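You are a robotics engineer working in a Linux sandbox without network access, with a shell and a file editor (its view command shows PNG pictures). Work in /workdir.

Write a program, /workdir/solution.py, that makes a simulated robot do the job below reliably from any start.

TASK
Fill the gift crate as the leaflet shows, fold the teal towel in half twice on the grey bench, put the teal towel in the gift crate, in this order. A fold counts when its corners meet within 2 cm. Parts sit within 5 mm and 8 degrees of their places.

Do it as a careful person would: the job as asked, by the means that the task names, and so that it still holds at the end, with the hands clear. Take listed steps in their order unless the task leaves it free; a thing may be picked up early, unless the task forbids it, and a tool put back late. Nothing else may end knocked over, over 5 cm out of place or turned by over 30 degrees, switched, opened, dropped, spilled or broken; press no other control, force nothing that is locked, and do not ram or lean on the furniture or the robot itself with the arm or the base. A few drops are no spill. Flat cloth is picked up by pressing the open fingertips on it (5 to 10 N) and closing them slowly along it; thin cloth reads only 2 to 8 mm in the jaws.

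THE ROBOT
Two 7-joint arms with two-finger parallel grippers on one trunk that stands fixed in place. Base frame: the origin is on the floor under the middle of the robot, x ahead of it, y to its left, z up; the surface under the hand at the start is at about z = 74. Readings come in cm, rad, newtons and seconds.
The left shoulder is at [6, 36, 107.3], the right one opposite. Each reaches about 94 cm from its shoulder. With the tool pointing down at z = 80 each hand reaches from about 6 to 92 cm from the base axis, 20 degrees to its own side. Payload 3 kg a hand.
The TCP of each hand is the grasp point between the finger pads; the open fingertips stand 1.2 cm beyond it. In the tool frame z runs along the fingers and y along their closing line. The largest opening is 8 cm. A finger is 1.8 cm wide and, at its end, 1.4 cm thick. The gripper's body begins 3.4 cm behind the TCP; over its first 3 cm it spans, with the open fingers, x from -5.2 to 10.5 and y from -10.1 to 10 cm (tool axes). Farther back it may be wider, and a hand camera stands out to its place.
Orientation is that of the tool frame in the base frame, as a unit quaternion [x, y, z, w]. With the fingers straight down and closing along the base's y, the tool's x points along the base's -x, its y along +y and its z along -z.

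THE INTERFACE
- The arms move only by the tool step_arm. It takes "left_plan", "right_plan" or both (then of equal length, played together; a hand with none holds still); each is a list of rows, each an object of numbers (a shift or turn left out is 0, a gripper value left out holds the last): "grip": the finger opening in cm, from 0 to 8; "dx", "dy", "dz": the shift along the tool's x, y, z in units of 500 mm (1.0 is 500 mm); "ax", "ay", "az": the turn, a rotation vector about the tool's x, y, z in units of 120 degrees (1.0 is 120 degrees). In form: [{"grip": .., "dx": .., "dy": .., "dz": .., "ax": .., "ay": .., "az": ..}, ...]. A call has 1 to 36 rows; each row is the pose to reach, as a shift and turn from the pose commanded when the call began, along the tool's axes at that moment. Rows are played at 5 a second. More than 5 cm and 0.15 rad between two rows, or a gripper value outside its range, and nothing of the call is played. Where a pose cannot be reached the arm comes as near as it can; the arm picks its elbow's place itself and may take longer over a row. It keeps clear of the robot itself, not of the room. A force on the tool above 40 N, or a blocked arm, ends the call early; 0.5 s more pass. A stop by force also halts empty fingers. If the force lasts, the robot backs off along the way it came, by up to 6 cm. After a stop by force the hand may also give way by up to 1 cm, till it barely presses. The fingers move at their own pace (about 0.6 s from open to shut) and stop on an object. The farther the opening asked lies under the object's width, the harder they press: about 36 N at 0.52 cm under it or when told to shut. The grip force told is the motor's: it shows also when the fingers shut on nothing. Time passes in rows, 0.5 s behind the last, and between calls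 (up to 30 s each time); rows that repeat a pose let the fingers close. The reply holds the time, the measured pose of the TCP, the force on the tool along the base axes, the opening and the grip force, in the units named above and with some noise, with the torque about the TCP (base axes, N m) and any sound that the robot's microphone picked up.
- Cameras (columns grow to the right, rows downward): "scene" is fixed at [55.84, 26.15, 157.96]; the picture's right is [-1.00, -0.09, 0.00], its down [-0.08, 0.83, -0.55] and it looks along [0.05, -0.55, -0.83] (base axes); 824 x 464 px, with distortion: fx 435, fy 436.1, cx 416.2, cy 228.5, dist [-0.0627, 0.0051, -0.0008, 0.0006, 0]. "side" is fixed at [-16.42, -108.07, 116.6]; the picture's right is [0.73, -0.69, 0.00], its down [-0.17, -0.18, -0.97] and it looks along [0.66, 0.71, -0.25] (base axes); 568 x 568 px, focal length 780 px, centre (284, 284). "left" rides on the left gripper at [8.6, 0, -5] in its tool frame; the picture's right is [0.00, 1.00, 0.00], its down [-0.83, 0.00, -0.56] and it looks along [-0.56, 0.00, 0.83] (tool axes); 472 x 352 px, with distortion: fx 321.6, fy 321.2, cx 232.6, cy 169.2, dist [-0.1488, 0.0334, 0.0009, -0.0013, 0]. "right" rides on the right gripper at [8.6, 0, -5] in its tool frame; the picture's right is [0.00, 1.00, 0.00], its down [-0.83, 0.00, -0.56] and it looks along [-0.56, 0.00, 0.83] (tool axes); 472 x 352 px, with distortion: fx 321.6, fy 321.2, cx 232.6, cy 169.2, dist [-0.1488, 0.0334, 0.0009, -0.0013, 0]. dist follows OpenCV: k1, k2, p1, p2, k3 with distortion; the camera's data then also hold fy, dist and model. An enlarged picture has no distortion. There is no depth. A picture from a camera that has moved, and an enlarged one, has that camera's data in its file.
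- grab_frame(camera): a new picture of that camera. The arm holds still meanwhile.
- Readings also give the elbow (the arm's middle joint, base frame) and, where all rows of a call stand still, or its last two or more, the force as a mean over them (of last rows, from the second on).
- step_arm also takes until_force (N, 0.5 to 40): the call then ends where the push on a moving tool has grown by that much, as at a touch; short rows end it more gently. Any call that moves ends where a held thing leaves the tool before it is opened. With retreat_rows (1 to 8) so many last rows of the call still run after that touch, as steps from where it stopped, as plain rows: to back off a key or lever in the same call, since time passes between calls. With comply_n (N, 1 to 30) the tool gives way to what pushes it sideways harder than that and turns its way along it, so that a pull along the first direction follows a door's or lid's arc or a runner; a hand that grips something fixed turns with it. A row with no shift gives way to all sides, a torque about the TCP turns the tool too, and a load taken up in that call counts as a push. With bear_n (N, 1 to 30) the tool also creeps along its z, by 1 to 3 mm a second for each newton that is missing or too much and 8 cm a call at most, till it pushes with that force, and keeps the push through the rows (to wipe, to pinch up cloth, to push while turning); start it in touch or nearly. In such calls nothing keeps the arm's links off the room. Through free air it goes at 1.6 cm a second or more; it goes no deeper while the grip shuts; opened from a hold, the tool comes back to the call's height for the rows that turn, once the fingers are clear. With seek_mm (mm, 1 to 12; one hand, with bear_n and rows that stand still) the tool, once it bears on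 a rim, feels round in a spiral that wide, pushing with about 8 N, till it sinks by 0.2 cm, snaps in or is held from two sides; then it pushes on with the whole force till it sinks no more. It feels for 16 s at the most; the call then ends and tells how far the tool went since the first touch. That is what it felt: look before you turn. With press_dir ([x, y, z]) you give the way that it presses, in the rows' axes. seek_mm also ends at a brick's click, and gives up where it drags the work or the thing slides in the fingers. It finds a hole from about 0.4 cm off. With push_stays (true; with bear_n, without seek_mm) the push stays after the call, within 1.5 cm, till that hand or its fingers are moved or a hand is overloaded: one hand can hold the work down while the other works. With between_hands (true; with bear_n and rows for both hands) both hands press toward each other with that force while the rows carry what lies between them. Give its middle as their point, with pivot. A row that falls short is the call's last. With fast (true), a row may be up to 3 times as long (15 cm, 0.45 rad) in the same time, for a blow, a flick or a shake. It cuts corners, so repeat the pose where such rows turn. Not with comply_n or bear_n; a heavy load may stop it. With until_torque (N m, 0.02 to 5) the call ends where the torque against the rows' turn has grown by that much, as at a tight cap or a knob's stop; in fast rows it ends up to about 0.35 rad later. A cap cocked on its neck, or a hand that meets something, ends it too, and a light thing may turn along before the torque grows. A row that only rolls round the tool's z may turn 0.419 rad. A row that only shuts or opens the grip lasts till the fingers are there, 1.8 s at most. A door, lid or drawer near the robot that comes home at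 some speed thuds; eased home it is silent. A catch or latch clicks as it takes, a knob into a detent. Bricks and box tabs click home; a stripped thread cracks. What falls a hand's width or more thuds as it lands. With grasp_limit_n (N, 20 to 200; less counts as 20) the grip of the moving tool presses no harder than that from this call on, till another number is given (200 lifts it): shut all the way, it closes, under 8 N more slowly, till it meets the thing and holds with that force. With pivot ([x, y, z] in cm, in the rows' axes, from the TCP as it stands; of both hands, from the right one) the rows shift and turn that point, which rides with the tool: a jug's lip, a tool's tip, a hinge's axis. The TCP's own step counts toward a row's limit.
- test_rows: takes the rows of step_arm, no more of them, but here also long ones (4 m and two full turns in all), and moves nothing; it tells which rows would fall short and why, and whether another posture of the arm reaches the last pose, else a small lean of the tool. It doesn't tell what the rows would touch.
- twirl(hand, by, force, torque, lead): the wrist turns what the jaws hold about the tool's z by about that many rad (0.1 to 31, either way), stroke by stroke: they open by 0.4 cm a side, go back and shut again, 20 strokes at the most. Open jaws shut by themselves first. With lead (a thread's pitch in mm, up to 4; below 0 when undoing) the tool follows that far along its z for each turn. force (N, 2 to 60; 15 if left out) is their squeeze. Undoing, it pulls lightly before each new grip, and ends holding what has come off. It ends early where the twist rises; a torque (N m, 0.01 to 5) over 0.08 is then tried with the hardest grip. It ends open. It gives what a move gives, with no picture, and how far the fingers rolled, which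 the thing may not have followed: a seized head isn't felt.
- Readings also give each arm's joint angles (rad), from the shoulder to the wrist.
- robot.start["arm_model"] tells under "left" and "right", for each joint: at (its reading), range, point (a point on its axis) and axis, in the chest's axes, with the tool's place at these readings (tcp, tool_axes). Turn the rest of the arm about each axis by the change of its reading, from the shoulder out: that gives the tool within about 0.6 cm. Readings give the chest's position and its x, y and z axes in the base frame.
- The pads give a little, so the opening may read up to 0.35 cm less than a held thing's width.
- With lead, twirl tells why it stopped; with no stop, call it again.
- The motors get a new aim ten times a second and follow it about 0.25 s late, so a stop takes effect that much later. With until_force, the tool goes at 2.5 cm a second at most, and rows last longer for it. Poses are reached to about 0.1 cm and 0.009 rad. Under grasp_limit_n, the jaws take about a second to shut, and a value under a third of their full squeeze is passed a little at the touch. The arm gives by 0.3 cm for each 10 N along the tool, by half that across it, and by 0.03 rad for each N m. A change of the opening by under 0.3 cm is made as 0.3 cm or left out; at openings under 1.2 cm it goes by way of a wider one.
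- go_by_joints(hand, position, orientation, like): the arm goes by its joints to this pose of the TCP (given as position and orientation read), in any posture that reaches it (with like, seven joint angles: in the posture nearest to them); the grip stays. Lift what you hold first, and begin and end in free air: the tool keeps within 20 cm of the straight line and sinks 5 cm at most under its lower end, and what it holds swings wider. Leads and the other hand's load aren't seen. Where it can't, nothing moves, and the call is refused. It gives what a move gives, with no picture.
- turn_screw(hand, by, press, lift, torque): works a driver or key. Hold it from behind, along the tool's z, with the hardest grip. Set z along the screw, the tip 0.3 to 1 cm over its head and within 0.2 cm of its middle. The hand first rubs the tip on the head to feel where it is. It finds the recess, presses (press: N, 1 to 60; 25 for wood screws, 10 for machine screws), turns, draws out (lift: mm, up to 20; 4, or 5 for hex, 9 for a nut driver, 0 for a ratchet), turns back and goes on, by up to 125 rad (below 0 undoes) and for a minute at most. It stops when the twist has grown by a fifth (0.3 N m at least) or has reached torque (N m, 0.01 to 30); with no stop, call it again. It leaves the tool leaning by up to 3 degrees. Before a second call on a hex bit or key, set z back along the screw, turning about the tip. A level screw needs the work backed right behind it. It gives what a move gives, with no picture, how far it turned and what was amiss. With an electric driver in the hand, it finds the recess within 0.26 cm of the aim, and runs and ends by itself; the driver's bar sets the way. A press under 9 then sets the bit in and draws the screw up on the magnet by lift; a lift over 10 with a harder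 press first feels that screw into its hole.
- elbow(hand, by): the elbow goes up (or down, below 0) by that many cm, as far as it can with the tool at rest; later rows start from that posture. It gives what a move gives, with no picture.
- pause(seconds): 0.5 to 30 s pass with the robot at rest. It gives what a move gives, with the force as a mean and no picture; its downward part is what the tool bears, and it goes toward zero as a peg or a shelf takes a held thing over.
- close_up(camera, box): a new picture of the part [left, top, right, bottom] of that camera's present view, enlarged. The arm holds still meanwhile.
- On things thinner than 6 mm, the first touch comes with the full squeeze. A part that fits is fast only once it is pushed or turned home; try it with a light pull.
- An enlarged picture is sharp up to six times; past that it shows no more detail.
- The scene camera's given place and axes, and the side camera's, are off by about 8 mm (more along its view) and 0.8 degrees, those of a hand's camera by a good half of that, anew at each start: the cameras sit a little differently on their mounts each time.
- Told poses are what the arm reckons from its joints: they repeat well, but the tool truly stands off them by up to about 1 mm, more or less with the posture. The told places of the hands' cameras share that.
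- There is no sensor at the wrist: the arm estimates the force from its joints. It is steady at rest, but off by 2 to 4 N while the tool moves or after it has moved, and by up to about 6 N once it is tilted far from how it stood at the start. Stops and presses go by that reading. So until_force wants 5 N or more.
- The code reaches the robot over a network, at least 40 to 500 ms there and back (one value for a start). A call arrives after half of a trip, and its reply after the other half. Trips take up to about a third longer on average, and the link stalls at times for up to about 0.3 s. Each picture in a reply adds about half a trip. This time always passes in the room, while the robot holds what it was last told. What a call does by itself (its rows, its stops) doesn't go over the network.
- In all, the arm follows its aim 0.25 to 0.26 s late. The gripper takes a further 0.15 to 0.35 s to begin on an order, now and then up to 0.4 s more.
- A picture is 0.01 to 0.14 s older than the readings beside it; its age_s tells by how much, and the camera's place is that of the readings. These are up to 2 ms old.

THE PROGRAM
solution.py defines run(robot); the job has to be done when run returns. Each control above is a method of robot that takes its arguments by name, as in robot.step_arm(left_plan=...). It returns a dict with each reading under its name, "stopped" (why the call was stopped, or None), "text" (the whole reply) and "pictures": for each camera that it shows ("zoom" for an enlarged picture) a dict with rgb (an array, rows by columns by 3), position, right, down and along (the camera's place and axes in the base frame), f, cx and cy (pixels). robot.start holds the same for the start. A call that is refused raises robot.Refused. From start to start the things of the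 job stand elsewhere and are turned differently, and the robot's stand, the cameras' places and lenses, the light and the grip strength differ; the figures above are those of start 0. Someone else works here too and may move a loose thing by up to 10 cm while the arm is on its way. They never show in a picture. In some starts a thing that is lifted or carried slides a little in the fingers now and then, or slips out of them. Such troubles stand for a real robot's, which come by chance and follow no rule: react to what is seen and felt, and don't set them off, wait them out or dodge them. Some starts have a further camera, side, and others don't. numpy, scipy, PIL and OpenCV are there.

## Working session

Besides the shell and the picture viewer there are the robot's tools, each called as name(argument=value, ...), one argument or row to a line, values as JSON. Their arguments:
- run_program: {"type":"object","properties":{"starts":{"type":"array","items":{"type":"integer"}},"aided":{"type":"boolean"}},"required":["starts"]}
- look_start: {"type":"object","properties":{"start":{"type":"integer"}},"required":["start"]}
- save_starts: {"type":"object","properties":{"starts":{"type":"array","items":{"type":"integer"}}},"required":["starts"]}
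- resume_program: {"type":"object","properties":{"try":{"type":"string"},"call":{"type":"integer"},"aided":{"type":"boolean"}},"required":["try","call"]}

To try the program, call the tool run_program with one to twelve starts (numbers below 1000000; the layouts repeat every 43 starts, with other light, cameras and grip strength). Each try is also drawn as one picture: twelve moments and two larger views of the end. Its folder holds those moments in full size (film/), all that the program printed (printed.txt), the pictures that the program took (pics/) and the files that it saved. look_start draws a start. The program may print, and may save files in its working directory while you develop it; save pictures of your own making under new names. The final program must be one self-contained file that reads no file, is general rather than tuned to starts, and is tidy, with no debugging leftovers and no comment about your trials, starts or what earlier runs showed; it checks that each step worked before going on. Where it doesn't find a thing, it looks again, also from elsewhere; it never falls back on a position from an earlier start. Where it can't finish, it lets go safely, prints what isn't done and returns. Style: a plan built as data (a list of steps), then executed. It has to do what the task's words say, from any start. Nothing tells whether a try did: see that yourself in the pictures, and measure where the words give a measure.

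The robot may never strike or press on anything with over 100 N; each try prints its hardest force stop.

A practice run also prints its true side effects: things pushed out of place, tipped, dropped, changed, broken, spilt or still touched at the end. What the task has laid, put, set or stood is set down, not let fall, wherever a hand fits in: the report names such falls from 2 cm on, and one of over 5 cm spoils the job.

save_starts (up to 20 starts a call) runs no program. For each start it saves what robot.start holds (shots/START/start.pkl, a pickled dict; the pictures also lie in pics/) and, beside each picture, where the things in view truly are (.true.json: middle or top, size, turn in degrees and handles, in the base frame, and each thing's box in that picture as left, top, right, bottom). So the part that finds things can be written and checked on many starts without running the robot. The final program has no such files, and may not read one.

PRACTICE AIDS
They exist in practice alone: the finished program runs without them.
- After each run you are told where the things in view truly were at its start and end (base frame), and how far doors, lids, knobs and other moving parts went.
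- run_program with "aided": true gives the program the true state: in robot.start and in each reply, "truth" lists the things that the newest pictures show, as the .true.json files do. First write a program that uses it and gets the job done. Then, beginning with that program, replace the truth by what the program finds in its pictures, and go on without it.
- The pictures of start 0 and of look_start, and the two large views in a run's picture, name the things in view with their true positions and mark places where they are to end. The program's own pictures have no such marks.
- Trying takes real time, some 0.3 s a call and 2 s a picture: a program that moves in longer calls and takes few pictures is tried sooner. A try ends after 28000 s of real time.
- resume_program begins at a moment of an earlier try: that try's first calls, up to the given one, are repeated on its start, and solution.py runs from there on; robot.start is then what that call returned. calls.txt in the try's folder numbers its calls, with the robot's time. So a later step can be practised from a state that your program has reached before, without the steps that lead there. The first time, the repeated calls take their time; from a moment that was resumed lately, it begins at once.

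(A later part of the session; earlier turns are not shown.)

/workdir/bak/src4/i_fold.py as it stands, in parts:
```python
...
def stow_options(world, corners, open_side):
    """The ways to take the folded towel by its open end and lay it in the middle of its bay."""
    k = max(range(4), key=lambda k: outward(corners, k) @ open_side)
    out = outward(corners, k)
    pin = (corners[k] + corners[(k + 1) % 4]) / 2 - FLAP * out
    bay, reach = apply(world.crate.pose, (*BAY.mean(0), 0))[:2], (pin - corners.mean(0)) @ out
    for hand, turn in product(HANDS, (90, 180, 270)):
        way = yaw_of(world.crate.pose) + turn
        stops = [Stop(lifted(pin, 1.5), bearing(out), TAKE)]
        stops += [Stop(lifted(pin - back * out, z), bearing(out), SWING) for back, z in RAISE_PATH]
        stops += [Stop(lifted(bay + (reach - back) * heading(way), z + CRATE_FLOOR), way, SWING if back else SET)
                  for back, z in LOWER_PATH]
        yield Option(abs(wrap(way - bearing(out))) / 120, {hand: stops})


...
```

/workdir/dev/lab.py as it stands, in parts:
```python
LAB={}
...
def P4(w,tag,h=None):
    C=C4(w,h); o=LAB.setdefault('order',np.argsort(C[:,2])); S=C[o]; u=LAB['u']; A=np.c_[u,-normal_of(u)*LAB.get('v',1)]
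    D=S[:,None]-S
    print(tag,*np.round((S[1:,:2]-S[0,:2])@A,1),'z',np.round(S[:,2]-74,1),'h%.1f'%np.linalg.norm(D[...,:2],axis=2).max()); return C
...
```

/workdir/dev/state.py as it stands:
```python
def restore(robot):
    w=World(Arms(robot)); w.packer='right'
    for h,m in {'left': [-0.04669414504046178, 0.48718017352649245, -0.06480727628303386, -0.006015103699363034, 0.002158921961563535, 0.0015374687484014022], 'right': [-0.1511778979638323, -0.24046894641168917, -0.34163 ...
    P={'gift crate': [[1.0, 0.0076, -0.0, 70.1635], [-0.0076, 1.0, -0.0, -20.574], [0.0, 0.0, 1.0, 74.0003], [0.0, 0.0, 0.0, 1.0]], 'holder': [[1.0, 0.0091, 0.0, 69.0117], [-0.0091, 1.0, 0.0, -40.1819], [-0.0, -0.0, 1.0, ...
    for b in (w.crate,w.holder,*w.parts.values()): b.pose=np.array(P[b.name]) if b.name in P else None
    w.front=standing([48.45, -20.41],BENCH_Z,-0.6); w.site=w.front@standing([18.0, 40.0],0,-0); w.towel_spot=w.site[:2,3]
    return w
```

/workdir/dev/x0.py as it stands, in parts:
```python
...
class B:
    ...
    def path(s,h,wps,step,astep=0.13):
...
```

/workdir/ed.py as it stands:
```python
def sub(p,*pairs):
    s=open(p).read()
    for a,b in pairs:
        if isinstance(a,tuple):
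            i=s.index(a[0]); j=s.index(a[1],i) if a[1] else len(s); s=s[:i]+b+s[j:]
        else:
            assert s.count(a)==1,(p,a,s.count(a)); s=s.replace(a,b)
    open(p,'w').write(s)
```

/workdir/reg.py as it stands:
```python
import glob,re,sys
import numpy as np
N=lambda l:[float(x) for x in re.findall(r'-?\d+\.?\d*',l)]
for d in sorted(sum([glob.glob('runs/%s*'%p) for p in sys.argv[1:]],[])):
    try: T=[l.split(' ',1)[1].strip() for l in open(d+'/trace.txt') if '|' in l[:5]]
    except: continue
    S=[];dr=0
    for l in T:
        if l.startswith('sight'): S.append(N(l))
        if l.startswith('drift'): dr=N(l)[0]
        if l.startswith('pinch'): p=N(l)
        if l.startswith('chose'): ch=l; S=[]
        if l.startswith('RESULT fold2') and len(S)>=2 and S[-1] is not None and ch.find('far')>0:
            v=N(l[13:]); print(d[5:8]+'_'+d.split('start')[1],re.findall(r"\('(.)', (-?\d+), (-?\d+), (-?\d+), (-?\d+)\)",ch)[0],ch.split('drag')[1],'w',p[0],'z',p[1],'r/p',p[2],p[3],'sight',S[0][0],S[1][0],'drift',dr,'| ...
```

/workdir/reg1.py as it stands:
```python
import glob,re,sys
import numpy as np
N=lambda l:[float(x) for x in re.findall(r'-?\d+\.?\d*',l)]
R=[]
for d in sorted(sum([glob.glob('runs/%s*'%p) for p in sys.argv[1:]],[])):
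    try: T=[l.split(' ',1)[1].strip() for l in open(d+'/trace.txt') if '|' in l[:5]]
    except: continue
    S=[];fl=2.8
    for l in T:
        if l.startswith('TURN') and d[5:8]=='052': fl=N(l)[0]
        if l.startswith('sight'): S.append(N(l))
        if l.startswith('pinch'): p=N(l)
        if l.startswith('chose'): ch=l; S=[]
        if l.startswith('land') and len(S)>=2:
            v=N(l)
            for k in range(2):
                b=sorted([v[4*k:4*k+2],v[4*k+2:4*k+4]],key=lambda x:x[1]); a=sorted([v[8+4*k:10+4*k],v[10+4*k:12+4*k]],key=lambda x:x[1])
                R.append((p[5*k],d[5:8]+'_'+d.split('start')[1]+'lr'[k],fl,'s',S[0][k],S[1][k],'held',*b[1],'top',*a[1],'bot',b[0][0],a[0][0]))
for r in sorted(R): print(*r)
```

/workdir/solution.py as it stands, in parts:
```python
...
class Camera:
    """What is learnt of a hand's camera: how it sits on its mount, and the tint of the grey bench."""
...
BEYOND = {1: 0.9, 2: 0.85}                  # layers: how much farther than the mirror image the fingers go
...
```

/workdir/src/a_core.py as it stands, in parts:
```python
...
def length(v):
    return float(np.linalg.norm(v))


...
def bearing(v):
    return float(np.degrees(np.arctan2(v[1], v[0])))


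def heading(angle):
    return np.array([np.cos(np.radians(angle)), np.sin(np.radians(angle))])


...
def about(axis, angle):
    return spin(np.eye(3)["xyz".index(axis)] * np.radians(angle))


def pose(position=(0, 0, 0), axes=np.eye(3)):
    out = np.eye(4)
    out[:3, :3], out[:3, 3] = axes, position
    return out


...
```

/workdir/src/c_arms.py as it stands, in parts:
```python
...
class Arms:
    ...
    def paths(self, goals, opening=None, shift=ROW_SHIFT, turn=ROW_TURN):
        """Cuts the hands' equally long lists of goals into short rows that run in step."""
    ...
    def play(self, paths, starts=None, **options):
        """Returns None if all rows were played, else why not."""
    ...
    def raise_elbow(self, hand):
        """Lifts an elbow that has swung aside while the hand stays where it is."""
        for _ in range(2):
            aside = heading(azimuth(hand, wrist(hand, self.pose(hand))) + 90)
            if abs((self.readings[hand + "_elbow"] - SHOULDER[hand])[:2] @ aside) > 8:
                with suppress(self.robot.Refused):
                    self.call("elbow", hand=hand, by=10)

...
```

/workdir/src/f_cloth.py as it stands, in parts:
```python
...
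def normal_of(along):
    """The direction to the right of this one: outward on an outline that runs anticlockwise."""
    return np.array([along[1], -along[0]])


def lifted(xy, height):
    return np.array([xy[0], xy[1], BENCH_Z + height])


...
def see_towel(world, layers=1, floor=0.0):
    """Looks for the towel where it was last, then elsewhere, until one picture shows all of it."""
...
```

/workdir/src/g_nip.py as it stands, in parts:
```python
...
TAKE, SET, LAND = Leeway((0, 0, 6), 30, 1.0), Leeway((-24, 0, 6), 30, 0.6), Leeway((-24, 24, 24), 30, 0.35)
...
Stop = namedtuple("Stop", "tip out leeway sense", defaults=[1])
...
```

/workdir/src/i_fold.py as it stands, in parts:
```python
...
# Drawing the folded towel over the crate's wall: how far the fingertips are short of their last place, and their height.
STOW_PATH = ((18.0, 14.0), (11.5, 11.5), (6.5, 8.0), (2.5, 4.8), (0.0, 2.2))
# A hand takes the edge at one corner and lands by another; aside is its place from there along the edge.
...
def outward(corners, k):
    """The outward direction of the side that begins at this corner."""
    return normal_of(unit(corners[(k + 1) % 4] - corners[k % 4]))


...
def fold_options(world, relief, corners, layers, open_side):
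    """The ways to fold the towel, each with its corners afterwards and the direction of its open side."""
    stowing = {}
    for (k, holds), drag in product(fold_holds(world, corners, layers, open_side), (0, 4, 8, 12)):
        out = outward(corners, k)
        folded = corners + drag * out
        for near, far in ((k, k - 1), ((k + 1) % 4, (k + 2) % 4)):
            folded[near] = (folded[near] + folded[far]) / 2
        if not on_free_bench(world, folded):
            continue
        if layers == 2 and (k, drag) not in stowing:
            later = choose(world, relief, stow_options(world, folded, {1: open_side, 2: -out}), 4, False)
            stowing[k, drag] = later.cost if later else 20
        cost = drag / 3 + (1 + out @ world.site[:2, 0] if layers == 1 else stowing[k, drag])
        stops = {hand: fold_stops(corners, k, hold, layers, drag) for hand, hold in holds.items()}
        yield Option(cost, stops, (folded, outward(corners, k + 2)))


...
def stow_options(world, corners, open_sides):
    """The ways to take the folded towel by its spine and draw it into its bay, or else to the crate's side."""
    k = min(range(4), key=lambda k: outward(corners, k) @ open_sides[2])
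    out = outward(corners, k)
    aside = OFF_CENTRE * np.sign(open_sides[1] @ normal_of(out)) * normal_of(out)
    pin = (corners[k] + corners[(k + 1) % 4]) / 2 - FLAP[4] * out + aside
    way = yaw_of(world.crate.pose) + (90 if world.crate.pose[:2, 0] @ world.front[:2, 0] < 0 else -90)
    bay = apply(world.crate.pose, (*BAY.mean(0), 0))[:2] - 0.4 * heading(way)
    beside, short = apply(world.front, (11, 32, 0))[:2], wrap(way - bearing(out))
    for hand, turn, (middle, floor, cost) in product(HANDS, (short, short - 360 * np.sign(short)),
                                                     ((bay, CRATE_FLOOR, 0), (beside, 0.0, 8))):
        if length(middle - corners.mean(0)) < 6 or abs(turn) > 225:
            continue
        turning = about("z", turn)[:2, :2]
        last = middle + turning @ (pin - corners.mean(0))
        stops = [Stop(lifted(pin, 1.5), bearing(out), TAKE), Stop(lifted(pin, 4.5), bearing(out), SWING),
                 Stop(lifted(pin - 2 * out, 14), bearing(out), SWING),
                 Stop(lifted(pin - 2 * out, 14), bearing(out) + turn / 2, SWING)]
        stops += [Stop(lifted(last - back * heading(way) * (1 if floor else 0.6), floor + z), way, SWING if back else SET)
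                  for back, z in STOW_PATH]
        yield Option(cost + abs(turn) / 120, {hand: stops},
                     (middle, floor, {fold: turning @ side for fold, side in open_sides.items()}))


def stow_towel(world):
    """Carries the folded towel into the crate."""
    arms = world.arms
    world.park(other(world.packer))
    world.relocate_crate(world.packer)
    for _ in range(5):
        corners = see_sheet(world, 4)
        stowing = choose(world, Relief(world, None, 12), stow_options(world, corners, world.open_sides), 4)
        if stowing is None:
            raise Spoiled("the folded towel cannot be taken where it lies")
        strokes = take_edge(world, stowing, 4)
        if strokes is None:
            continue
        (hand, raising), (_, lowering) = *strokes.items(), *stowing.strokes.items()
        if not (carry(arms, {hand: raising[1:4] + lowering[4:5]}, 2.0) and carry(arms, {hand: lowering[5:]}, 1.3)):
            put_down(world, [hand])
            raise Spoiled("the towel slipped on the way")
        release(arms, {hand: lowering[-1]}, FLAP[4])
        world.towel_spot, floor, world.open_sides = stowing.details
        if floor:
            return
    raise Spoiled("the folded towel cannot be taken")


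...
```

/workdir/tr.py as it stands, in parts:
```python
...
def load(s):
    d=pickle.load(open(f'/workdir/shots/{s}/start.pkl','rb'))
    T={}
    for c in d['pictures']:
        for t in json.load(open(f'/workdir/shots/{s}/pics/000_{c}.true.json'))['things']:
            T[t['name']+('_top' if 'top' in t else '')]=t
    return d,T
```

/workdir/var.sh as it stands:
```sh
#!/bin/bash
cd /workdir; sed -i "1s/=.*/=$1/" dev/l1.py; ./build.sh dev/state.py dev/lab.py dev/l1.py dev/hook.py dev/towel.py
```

View /workdir/v/a.png

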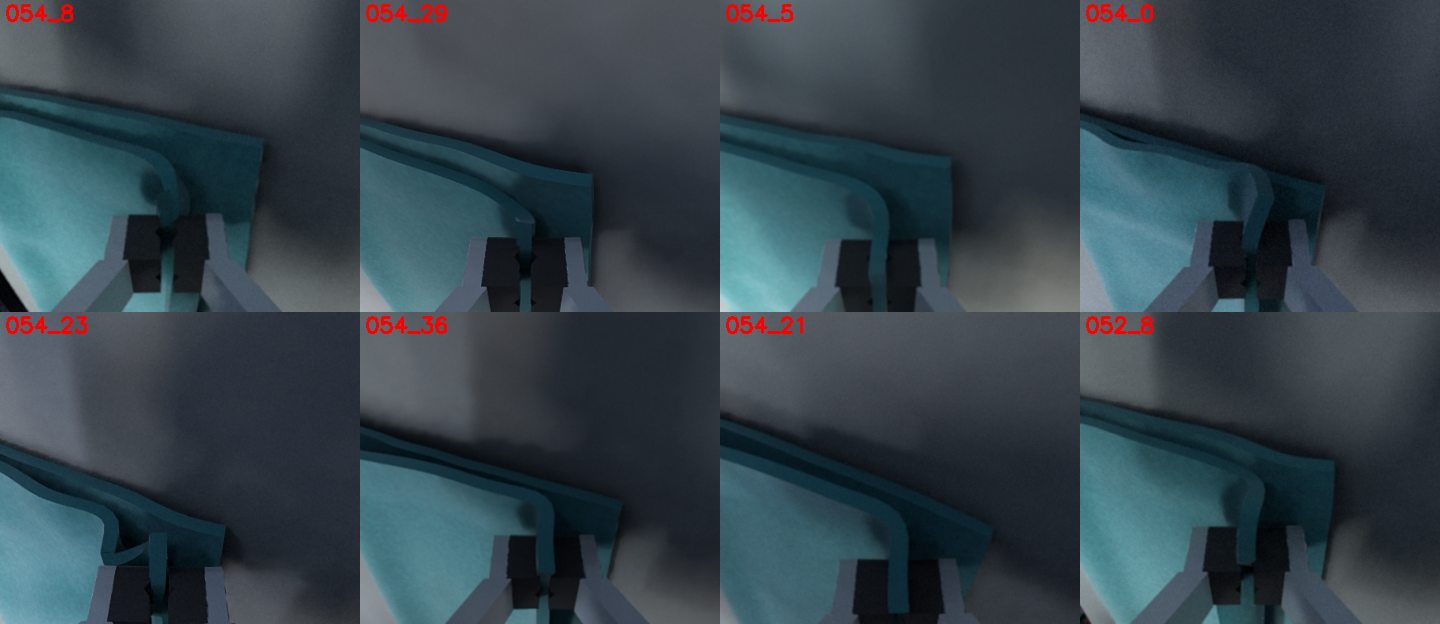

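```bash
cd /workdir
for r in 046_start0 047_start10 052_start10 054_start0; do echo $r; grep -h "^FLAP\|^BEYOND\|^SKEW\|^DIP\|^FOLD_PATH\|^OFF_C" runs/$r/solution.py | cut -d'#' -f1 | tr -s ' ' | tr '\n' ';'; echo; done; grep -n "def vary" -A4 runs/052_start10/solution.py | tail -5; cat src/h_towel.py
```

```text
046_start0
FLAP = {1: 2.8, 2: 3.7, 4: 4.5};DIP = {1: 0.2, 2: 0.64, 4: 1.3};FOLD_PATH = ((0.0, 2.8), (0.15, 6.8), (0.5, 12.0), (0.8, 8.0));BEYOND = {1: -0.3, 2: 1.1} ;SKEW = 0.9 ;
047_start10
FLAP = {1: 2.8, 2: 3.7, 4: 4.5};DIP = {1: 0.2, 2: 0.64, 4: 1.3};FOLD_PATH = ((0.0, 2.8), (0.15, 6.8), (0.5, 12.0), (0.8, 8.0));BEYOND = {1: 0.5, 2: 1.1} ;SKEW = 0.8 ;
052_start10
FLAP = {1: 2.8, 2: 3.7, 4: 4.5};DIP = {1: 0.2, 2: 0.64, 4: 1.3};FOLD_PATH = ((0.0, 2.8), (0.15, 6.8), (0.5, 12.0), (0.8, 8.0));BEYOND = {1: 0.9, 2: 0.85} ;SKEW = 0.8 ;OFF_CENTRE = 3.0 ;
054_start0
FLAP = {1: 2.8, 2: 3.7, 4: 4.5};DIP = {1: 0.2, 2: 0.64, 4: 1.3};FOLD_PATH = ((0.0, 2.8), (0.15, 6.8), (0.5, 12.0), (0.8, 8.0));BEYOND = {1: 0.9, 2: 0.85} ;SKEW = 0.8 ;OFF_CENTRE = 3.0 ;
--
2480:def vary(w):
2481-    k=int(w.crate.pose[0,3]*1000)
2482-    FLAP[1]=(2.3,2.8)[k%2]; say('TURN',FLAP[1])
2483-PLAN=[s for s in PLAN if s.action not in (pack,check_packing)]; FRESH_STARTS=0
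# ---------------------------------------------------------------- spreading the towel

DEEP_FLAP = 4.5                             # what is taken of an edge that does not lie flat
INSET = 2.2                                 # the hands take an edge this far from its ends
# Laying out: how far the fingertips have gone along, their height, and how much of the run-up is left.
LAY_PATH = ((0.0, 33.0, 1.0), (0.0, 26.5, 1.0), (4.5, 21.0, 0.4), (13.5, 12.0, 0.15), (21.5, 4.5, 0.0), (26.2, 1.2, 0.0))
RUN_UPS = (6.0, 1.0)
# A two-handed lift lays the towel along the site (way 1) or against it; sense -1 turns the held edge backward.
Lay = namedtuple("Lay", "way sense run_up")


class Spoiled(Exception):
    """The towel does not lie as the step needs it."""


def lay_stops(site, lay, span=None):
    """Stops that lay the hanging towel on the site, for two hands so far apart or for one."""
    out = yaw_of(site) + 180 * (lay.way < 0)

    def stops(y):
        return [Stop(apply(site, (lay.way * (run - share * lay.run_up - 14.6), y, z)), out, LAND if z < 5 else AIR,
                     lay.sense * lay.way) for run, z, share in LAY_PATH]

    return {hand: stops(sign * span / 2) for hand, sign in SIGN.items()} if span else stops(0.0)


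def prepare_bench(world):
    """Makes both cameras ready and chooses where the towel is to lie."""
    helper = other(world.packer)
    world.park(world.packer)
    world.calibrate(helper)
    views = [see_towel(world)[1], *world.look_around("left", apply(world.bench(), (-16, 30, 0)), 40, (-40, 40))]
    world.front = find_front(world, views)
    square = np.array([(x, y, 0) for x, y in product((-15, 15), repeat=2)])
    sites = []
    for turn, depth, aside in product((0, -30, 30, -60, 60, -90, 90), (3, 5, 8, 12, 17), (16, 19, 22, 25, 28)):
        corners = square @ about("z", turn).T
        site = world.front @ standing((depth - corners[:, 0].min(), aside - corners[:, 1].min()), 0, turn)
        cost = abs(turn) / 30 + max(8 - depth, 0) / 4 + depth / 40 + abs(aside - 25) / 4
        if cost < min((cost for cost, _ in sites), default=np.inf) and on_free_bench(world, apply(site, 1.05 * square), 1):
            ways = [lay_stops(site, Lay(way, 1, 1.0), SIDE - 2 * INSET) for way in (-1, 1)]
            taking = {hand: [stops[-1]._replace(leeway=TAKE)] for hand, stops in ways[0].items()}
            costs = [min(plan_strokes(None, stops)[0], 12) for stops in (taking, *ways)]
            sites.append((cost + costs[0] + min(costs[1:]) + 0.3 * max(costs[1:]), site))
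    world.site = min(sites, key=lambda option: option[0])[1]


def pairs_of(outline, last_hold):
    """Pairs of the outline's tips: how well worth lifting, whether they seem to span an edge, and the two.

    What has hung lowest, or sticks out farthest, is likely to be one of the towel's own corners.
    """
    pairs, tips = [], outline.tips()
    origin = outline.points.mean(0) if last_hold is None else last_hold.mean(0)
    corner = max((tip for tip, _ in tips), key=lambda tip: length(tip - origin), default=None)
    for (a, angle_a), (b, angle_b) in permutations(tips, 2):
        span, out = length(b - a), normal_of(unit(b - a))
        bulge, depth = ((outline.points - a) @ out).max(), ((a - outline.points) @ out).max()
        if span < 18.5 or bulge > depth + 4 or (span > SIDE + 6 and outline.area > 600):
            continue
        square = sum(np.clip(1.3 - abs(angle - 90) / 30, 0, 1) for angle in (angle_a, angle_b))
        edge = square * np.clip(1.5 - bulge / 2, 0, 1) * np.clip(1.3 - abs(span - SIDE) / 5, 0, 1)
        again = last_hold is not None and max(np.linalg.norm(last_hold - tip, axis=1).min() for tip in (a, b)) < 8
        worth = 4 * edge * (0.4 if again else 1) + min(span, SIDE) / 2.5 + (360 - angle_a - angle_b) / 60 - 4 * again
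        worth += 3 * (corner is a or corner is b) * (outline.area < 600)
        pairs.append((worth, edge > 0.9, a, b))
    return sorted(pairs, key=lambda pair: -pair[0])


def lift_options(world, outline, last_hold, deep):
    """The ways to lift the towel by two places and lay it on the site."""
    for worth, is_edge, a, b in pairs_of(outline, last_hold)[:8]:
        along, flap = unit(b - a), FLAP[1] if is_edge and not deep else DEEP_FLAP
        pins = [outline.pin(point, normal_of(along), flap) for point in (a + INSET * along, b - INSET * along)]
        out, middle = bearing(normal_of(along)), np.mean(pins, axis=0)
        for lay in map(Lay._make, product((1, -1), (1, -1), RUN_UPS)):
            turn = wrap(yaw_of(world.site) + 180 * (lay.sense < 0) - out)
            if abs(turn) > 125:
                continue
            stops = lay_stops(world.site, lay, length(pins[1] - pins[0]))
            for hand, pin in zip(HANDS, pins[::-lay.sense]):
                raised = 0.6 * middle + 0.4 * outline.middle + about("z", turn / 3)[:2, :2] @ (pin - middle)
                stops[hand][:0] = [Stop(lifted(pin, 0.6), out, TAKE), Stop(lifted(pin, 5), out, AIR),
                                   Stop(lifted(raised, 27), out + turn / 3, AIR)]
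            slack = (RUN_UPS[0] - lay.run_up) * (0.4 if is_edge else 0.05)
            yield Option(abs(turn) / 90 + (0.5 if is_edge else 2.5) * (lay.way > 0) + slack - worth, stops, lay)


def stretch(arms, nips):
    """Moves the hands apart until the towel is taut; returns their distance, or None if one lets go."""
    along, start = unit(nips["left"].tip - nips["right"].tip), length(nips["left"].tip - nips["right"].tip)

    def pull_at(span):
        arms.play({hand: [(nip.moved(along * SIGN[hand] * (span - start) / 2).pose(), None)] * 3
                   for hand, nip in nips.items()})
        return (arms.force("right") - arms.force("left")) @ along / 2

    span = start - 2.4 * (start > 23)
    pull_at(span)
    span += 1.2
    slack, pull = pull_at(span), 0.0
    while pull < 2.5 and span < 35 and holding(arms, HANDS):
        span += 1.2
        pull = pull_at(span) - slack
    return span - pull / 3.5 if holding(arms, HANDS) else None


def lift_and_lay(world, relief, lift):
    """Returns where the fingertips let go, or None."""
    arms, first, span = world.arms, at_stop(lift.strokes, 0), None
    if not hover(world, first):
        return None
    if not pinch(arms, first, 1, 1.2):
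        release(arms, first)
        return None
    if carry(arms, {hand: nips[1:4] for hand, nips in lift.strokes.items()}, 3.0):
        span = stretch(arms, at_stop(lift.strokes, 3))
    if span:
        _, laying = plan_strokes(relief, lay_stops(world.site, lift.details, span), 1, [nip.side for nip in first.values()])
        laying = laying or {hand: nips[3:] for hand, nips in lift.strokes.items()}
        if carry(arms, laying, 2.0):
            release(arms, at_stop(laying, -1))
            world.towel_spot = world.site[:2, 3]
            return np.array([nips[-1].tip[:2] for nips in laying.values()])
    put_down(world, HANDS)
    return None


def take_alone(world, relief, choices, onward):
    """One hand pinches the towel by the first choice of (pin, out) that it can, and goes on by the easiest way."""
    for pinches in choices:
        options = []
        for hand, (pin, out) in product(HANDS, pinches):
            top = 1.0 if relief.gaps(lifted(pin + heading(out) * SWEEP / 2, 0), 2) > -0.1 else CRATE_TOP
            options += [Option(0.0, {hand: [Stop(lifted(pin, top), out, TAKE), *stops]}) for stops in onward(pin, out)]
        chosen = choose(world, relief, options)
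        if chosen and hover(world, at_stop(chosen.strokes, 0)):
            onward = {hand: nips[1:] for hand, nips in chosen.strokes.items()}
            if pinch(world.arms, at_stop(chosen.strokes, 0), 1, 2.0) and carry(world.arms, onward):
                release(world.arms, at_stop(chosen.strokes, -1))
                world.towel_spot = world.site[:2, 3]
            else:
                put_down(world, chosen.strokes)
            return
    raise Failed("the towel cannot be taken where it lies")


def pinches_at(point):
    return [(point - heading(out) * SWEEP / 2, out) for out in range(0, 360, 45)]


def inner_points(outline):
    """The place deepest inside the outline, then places just inside its tips."""
    ring = outline.points.astype(np.float32)
    grid = [outline.middle + step for step in product(range(-9, 10), repeat=2)]
    deepest = max(grid, key=lambda point: cv2.pointPolygonTest(ring, tuple(point), True))
    return [deepest] + [tip + 3 * unit(deepest - tip) for tip, _ in sorted(outline.tips(), key=lambda tip: tip[1])]


def slide(world, relief, outline, shift):
    """Pulls the towel along the bench as it lies."""
    by_edge = [[(outline.pin(outline.points.mean(0), out, DEEP_FLAP), bearing(out))]
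               for out in (heading(bearing(shift) + turn) for turn in (0, -20, 20))]
    take_alone(world, relief, by_edge + [pinches_at(point) for point in inner_points(outline)],
               lambda pin, out: [[Stop(lifted(place, 2.5), out, SET) for place in (pin, pin + shift)]])


def hang_and_lay(world, relief, outline, attempt):
    """Lifts the towel with one hand until it falls open, and lays it down along the site."""
    def onward(pin, out):
        sense = 1 if abs(wrap(out - yaw_of(world.site))) <= 90 else -1
        return [[Stop(lifted(pin, 38), out, AIR), *lay_stops(world.site, Lay(way, sense, RUN_UPS[1]))] for way in (1, -1)]

    points = inner_points(outline)
    take_alone(world, relief, map(pinches_at, np.roll(points, -attempt, axis=0)), onward)


def better_places(world, outline):
    """Shifts that take the towel to the middle of the site, to the bench's front, and near the crate as well."""
    x, y, _ = apply(invert(world.front), [lifted(point, 0) for point in outline.points]).min(0)
    shifts = [world.site[:2, 3] - outline.middle, *(world.front[:2, :2] @ (-1 - x, aside) for aside in (0, 16 - y))]
    return [shift for shift in shifts if length(shift) > 3]


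def spread_towel(world):
    """Lifts the towel by two places and lays it out, again and again, until it lies flat and can be folded."""
    last_hold, widest, in_vain = None, 0.0, 0
    for attempt in range(24):
        (outline, _), relief = see_towel(world), Relief(world, None, 12)
        flat, back = outline.is_neat(1), world.site[:2, 3] + world.front[:2, 0] - outline.middle
        if flat and on_free_bench(world, outline.corners, 0.5) and choose(
                world, relief, fold_options(world, relief, outline.corners, 1, None)):
            return
        if flat and length(back) > 2:
            last_hold = slide(world, relief, outline, back)
            continue
        widest, in_vain = max(widest, outline.area), 0 if outline.area > widest + 40 else in_vain + 1
        deep = last_hold is None and not flat
        options = list(lift_options(world, outline, last_hold, deep))
        for shift in better_places(world, outline) if on_free_bench(world, [outline.middle]) else ():
            moved = lift_options(world, outline.moved(shift), None if last_hold is None else last_hold + shift, deep)
            options += [option._replace(cost=option.cost + 2.5 + in_vain, details=shift) for option in moved]
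        lift = choose(world, relief, options)
        if lift is None or in_vain > 5:
            last_hold, widest = hang_and_lay(world, relief, outline, attempt), 0.0
        elif isinstance(lift.details, Lay):
            last_hold = lift_and_lay(world, relief, lift)
        else:
            slide(world, relief, outline, lift.details)
            last_hold = None if last_hold is None else last_hold + lift.details
    raise Failed("the towel does not come flat")
```

```bash
cd /workdir && cp -r src bak/src8 && python - <<'E'
from ed import sub
sub('src/i_fold.py',
("BEYOND = {1: 0.9, 2: 0.85} ","BEYOND = {1: 0.55, 2: 1.1} "),
("OFF_CENTRE = 3.0 ","OFF_CENTRE = 1.0 "),
("STOW_PATH = ((18.0, 14.0), (11.5, 11.5), (6.5, 8.0), (2.5, 4.8), (0.0, 2.2))","STOW_PATH = ((22.0, 3.5), (18.0, 8.0), (11.0, 8.0), (6.0, 7.2), (2.5, 4.8), (0.0, 2.2))"),
(("        stops = [Stop(lifted(pin, 1.5), bearing(out), TAKE), Stop(lifted(pin, 4.5)","        stops += [Stop(lifted(last"),
"""        stops = [Stop(lifted(pin, 1.5), bearing(out), TAKE)]
        stops += [Stop(lifted(centre + about("z", part)[:2, :2] @ (pin - centre), 3.5), bearing(out) + part, SET)
                  for part in np.linspace(0, turn, 4)]
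"""),
("    out = outward(corners, k)\n    aside = OFF","    out, centre = outward(corners, k), corners.mean(0)\n    aside = OFF"),
("if length(middle - corners.mean(0)) < 6","if length(middle - centre) < 6"),
("last = middle + turning @ (pin - corners.mean(0))","last = middle + turning @ (pin - centre)"),
("raising[1:4] + lowering[4:5]}, 2.0) and carry(arms, {hand: lowering[5:]}, 1.3)","raising[1:5] + lowering[5:6]}, 1.5) and carry(arms, {hand: lowering[6:]}, 1.3)"),
)
E
grep -n "def stow_options" -A28 src/i_fold.py | tail -14
cat > dev/l1.py <<'E'
X=[0]
def frame4(w):
    o=see_towel(w,4)[0]; C=np.array(TRUTH['teal towel']['own_corners']); k=np.argmin(np.linalg.norm(o.corners-C[:,:2].mean(0),axis=1))
    a,b=outward(o.corners,k),outward(o.corners,k-1); u,v=(a,b) if abs(a@heading(77))>.7 else (b,a)
    LAB.update(u=u,v=np.sign(-normal_of(u)@v),order=np.argsort(C[:,2])); w.open_sides={1:v,2:u}; return u,v
def carry(arms,strokes,shift=2.5):
    (h,ns),=strokes.items()
    for n in ns:
        arms.raise_elbow(h); r=arms.play(arms.paths({h:[n.pose()]},shift=shift))
        LAB['u']=-heading(n.yaw+90*n.side); LAB['k']=LAB.get('k',0)+1
        if LAB['k'] in (1,4,5,7,8,9,10): P4(CTX['w'],'%.1f'%(n.tip[2]-74),h)
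    return True
def lab(w):
    u,v=frame4(w); P4(w,'before'); stow_towel(w); see_towel(w,4,.6); P4(w,'crate')
def run(robot):
    w=restore(robot); lab(w)
E
./var.sh "[0]"
```

```text
173-        stops = [Stop(lifted(pin, 1.5), bearing(out), TAKE)]
174-        stops += [Stop(lifted(centre + about("z", part)[:2, :2] @ (pin - centre), 3.5), bearing(out) + part, SET)
175-                  for part in np.linspace(0, turn, 4)]
176-        stops += [Stop(lifted(last - back * heading(way) * (1 if floor else 0.6), floor + z), way, SWING if back else SET)
177-                  for back, z in STOW_PATH]
178-        yield Option(cost + abs(turn) / 120, {hand: stops},
179-                     (middle, floor, {fold: turning @ side for fold, side in open_sides.items()}))
180-
181-
182-def stow_towel(world):
183-    """Carries the folded towel into the crate."""
184-    arms = world.arms
185-    world.park(other(world.packer))
186-    world.relocate_crate(world.packer)
```

resume_program(
  try="061_start5",
  call=313,
  aided=true,
)

```text
start 5: the program ran to its end; ended at 591 s after 44 calls; force stops 0; side effects: none; picture: runs/067_start5/film.png
truly, at the start (base frame, cm): gift crate middle [70.1, -20.6, 76.5], turned -91.0 degrees; small shampoo bottle middle [72.8, -43.4, 78.8], turned -91.0 degrees; small body wash bottle middle [78.5, -40.2, 78.8], turned -91.0 degrees; small lotion bottle middle [72.9, -37.0, 78.8], turned -91.0 degrees; hand cream jar middle [56.2, -37.3, 76.6], turned -91.0 degrees; guest soap carton middle [67.1, -40.1, 77.5], turned -91.0 degrees; lip balm middle [56.1, -44.0, 77.7], turned -91.0 degrees; scent roller middle [62.0, -35.8, 78.4], turned -91.0 degrees; nail brush carton middle [61.9, -42.5, 77.0], turned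 -91.0 degrees; gift card middle [83.8, -40.3, 78.9], turned -91.0 degrees; teal towel middle [67.3, 7.5, 76.1], its own corners [[61.4, 3.4, 76.0], [64.8, 10.5, 74.2], [59.9, 9.2, 74.5], [79.4, -0.2, 74.4]], 23% lying open; grey bench top [88.5, -33.5, 74.0], turned -90.0 degrees; gift crate top [63.6, -20.5, 74.6], turned -91.0 degrees
truly, at the end (base frame, cm): gift crate middle [70.2, -20.6, 76.5], turned -91.0 degrees; small shampoo bottle middle [82.7, -12.7, 79.4], turned -124.0 degrees; small body wash bottle middle [82.8, -17.6, 79.4], turned -147.0 degrees; small lotion bottle middle [82.7, -22.4, 79.4], turned -24.0 degrees; hand cream jar middle [82.6, -28.1, 77.2], turned -59.0 degrees; guest soap carton middle [76.8, -13.7, 78.1], turned 90.0 degrees; lip balm middle [76.7, -18.9, 78.3], turned -77.0 degrees; scent roller middle [76.7, -22.6, 79.0], turned -35.0 degrees; nail brush carton middle [76.6, -27.7, 77.6], turned -91.0 degrees; gift card middle [87.0, -20.8, 81.3], turned -91.0 degrees; teal towel middle [63.3, -19.6, 75.9], its own corners [[56.8, -12.5, 74.9], [55.7, -13.3, 74.9], [55.1, -12.7, 76.4], [55.5, -15.8, 77.1]], 27% lying open; grey bench top [88.5, -33.5, 74.0], turned -90.0 degrees; gift crate top [63.7, -20.5, 74.6], turned -91.0 degrees; toiletries holder middle [69.0, -40.1, 75.7], turned -91.0 degrees; gift set leaflet middle [102.0, -28.2, 87.3], turned -88.0 degrees
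before [0. 1.] [0.3 1. ] [-2.   0.5] z [0.3 0.6 2.  2.9] h2.4
3.5 [0.1 1. ] [0.4 1. ] [-2.1  0.6] z [0.3 0.6 2.  2.7] h2.5
3.5 [-1.   0.5] [-0.8  0.8] [-1.3 -1.6] z [0.3 0.6 2.  3.2] h2.5
4.1 [-0.3  1. ] [0.1 1.1] [-1.9 -0.1] z [0.3 0.6 2.  2.7] h2.3
8.6 [-0.3  1. ] [0.9 1.1] [-0.7  0.3] z [0.3 0.7 1.6 4.3] h1.8
7.8 [-1.1  1. ] [-1.7  1.9] [-3.7  0.9] z [5.7 5.3 6.6 5.7] h3.8
5.4 [-0.9  1.2] [-0.3  1.8] [-3.   1.2] z [0.9 0.9 2.3 3.2] h3.2
2.8 [-0.8  1.1] [-0.2  1.7] [-3.5  1.1] z [0.9 0.9 2.3 3.2] h3.7
crate [-0.8  1.1] [-0.2  1.7] [-3.3  1.3] z [0.9 0.9 2.4 3.1] h3.5
```

```bash
cd /workdir
cat > pk.py <<'E'
import pickle,sys,glob,numpy as np,cv2,importlib.util
sys.path.insert(0,'.')
import solution as S
ims=[]
for d in sorted(sum([glob.glob('runs/'+p+'*') for p in sys.argv[2:]],[])):
    try: L=pickle.load(open(d+'/log.pkl','rb'))
    except Exception: continue
    k=[i for i,l in enumerate(L) if l.get('layers')==4]
    if not k: continue
    l=L[k[int(sys.argv[1])]]; cam=S.Camera(l['pic']) if False else None
    p=l['pic']; o=l['outline']; m=np.append(o.mean(0),75.5)
    def pr(P):
        q=(np.atleast_2d(P)-np.array(p['position']))@np.array([p['right'],p['down'],p['along']]).T
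        x=q[:,:2]/q[:,2:]; r=(x**2).sum(1,keepdims=True); return x*(1+p['dist'][0]*r+p['dist'][1]*r*r)*p['f']+(p['cx'],p['cy'])
    g=np.mgrid[12:-12:288j,12:-12:288j].reshape(2,-1).T
    uv=pr(m+np.c_[g,0*g[:,0]]).reshape(288,288,2).astype(np.float32)
    im=cv2.remap(p['rgb'],uv[...,0],uv[...,1],cv2.INTER_CUBIC)[...,::-1].copy()
    im=np.clip(im*(200/np.percentile(im,98)),0,255).astype(np.uint8)
    cv2.putText(im,d[5:8]+'_'+d.split('start')[1],(3,14),0,.5,(0,0,255),1); ims.append(im)
while len(ims)%5: ims.append(ims[0]*0)
cv2.imwrite('v/a.png',np.vstack([np.hstack(ims[i:i+5]) for i in range(0,len(ims),5)]))
E
python pk.py 0 054 052
```

```text
(no output)
```

View /workdir/v/a.png

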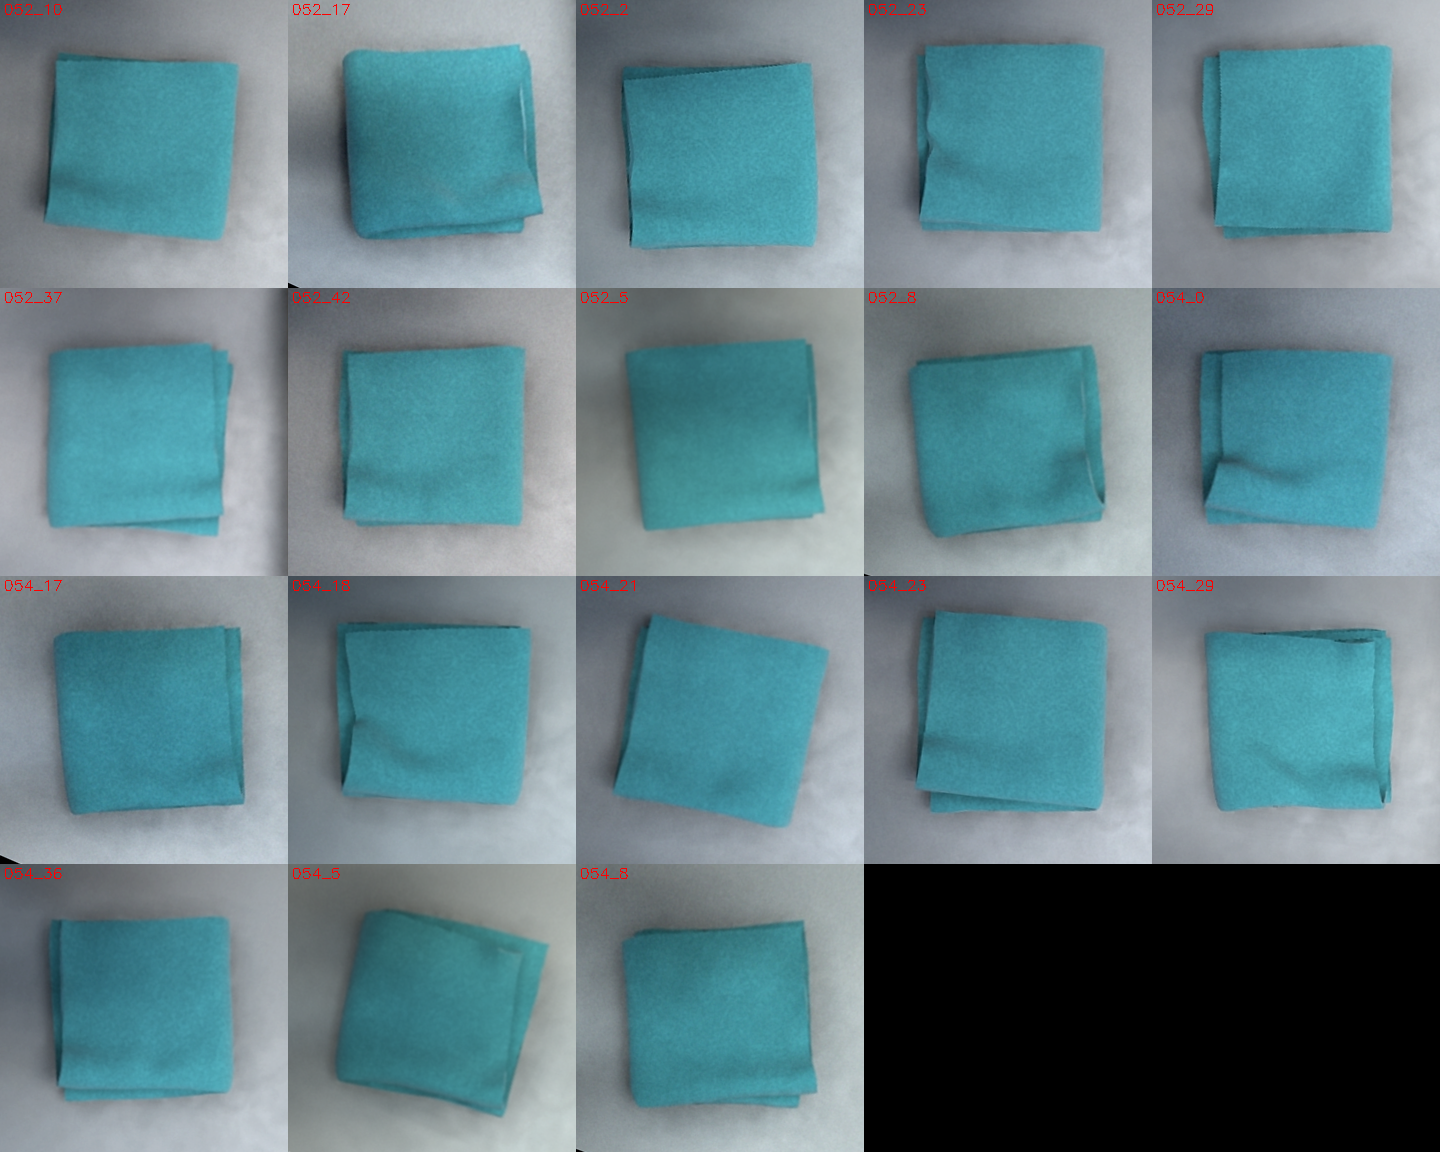

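```bash
cd /workdir
for d in runs/052* runs/047* ; do echo -n "${d:5:3}_${d#*start} "; grep -h "RESULT \(fold2\|crate\)" $d/trace.txt | awk '!s[$3]++' | cut -d' ' -f6- | sed 's/ z .*//' | tr -d '[]' | tr -s ' ' | tr '\n' '>' ; echo; done; grep -h "^STOW_PATH" runs/052_start10/solution.py runs/047_start10/solution.py
```

```text
052_10 h1.7 1.39 -0.33 1.4 -0.13 1.38 -1.03>h2.5 0.35 -0.53 1.1 -1.1 1.42 -2.04>
052_17 h1.4 -0.05 1.1 0.46 1.28 -0.45 1.12>h0.9 0.4 -0.12 0.8 -0.03 -0.1 -0.1>
052_2 h1.6 1.1 -0.04 1.29 0.17 1.16 -1.14>h2.4 1.2 -0.71 1.79 -1.11 1.89 -1.41>
052_21 
052_23 h1.1 0.16 -0.61 0.56 -0.64 -0.3 0.02>h1.3 0.2 -0.4 0.3 -0.6 -0.7 0.3>
052_29 h1.4 -0.1 -0.1 0.7 0.31 -0.71 0.49>h2.7 -0.8 0.4 -0.8 0.9 -2.5 1.1>
052_37 h2.7 0.66 1.03 0.11 2.01 -1.5 2.24>h3.8 -0.22 1.2 -1.33 2.08 -3.23 2.06>
052_42 h1.0 0.71 -0.18 0.99 0.23 0.41 -0.39>h1.3 0.49 -0.32 1.29 -0.35 0.29 -0.21>
052_5 h1.0 0.59 -0.24 0.99 -0.16 0.21 0.09>h1.1 0.43 -0.78 0.52 -0.58 -0.5 -0.12>
052_8 h1.6 0.32 1.47 0.98 1.17 -0.45 0.37>h1.5 0.6 0.3 1.5 -0.21 0.2 -0.5>
047_10 h1.3 0.7 0.06 1.2 -0.07 0.95 -0.96>h2.7 1.41 -0.72 2.17 -1.65 1. -1.37>
047_17 h3.6 1.4 -0.49 1.31 -1.09 0.63 -3.49>h2.2 0. -0.5 -0.2 -0.4 -1.19 -1.91>
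047_2 h1.2 0.78 0.63 1.09 0.44 0.62 -0.58>h1.6 1. -0.13 1.48 -0.64 0.18 -0.61>
047_21 h1.4 0.18 -0.41 1.27 -0.48 0.46 -0.73>h2.3 0.84 -0.76 1.67 -1.52 0.78 -1.67>
047_29 
047_3 h1.2 0.31 0.5 0.31 1.2 -0.2 0.4>h1.3 1. -0.05 1.17 0.66 -0.04 0.8 >
047_5 h1.1 0.15 -1.13 0.75 -0.41 0.27 -0.24>h1.4 0.48 -1.31 0.99 -0.72 0.3 -0.01>
047_7 h1.1 -0.33 0.55 0.29 0.67 -0.7 0.8>h1.9 0.41 -0.19 0.93 -0.77 -0.71 0.27>
STOW_PATH = ((18.0, 14.0), (11.5, 11.5), (6.5, 8.0), (2.5, 4.8), (0.0, 2.2))
STOW_PATH = ((18.0, 14.0), (11.5, 11.5), (6.5, 8.0), (2.5, 4.8), (0.0, 2.2))
```

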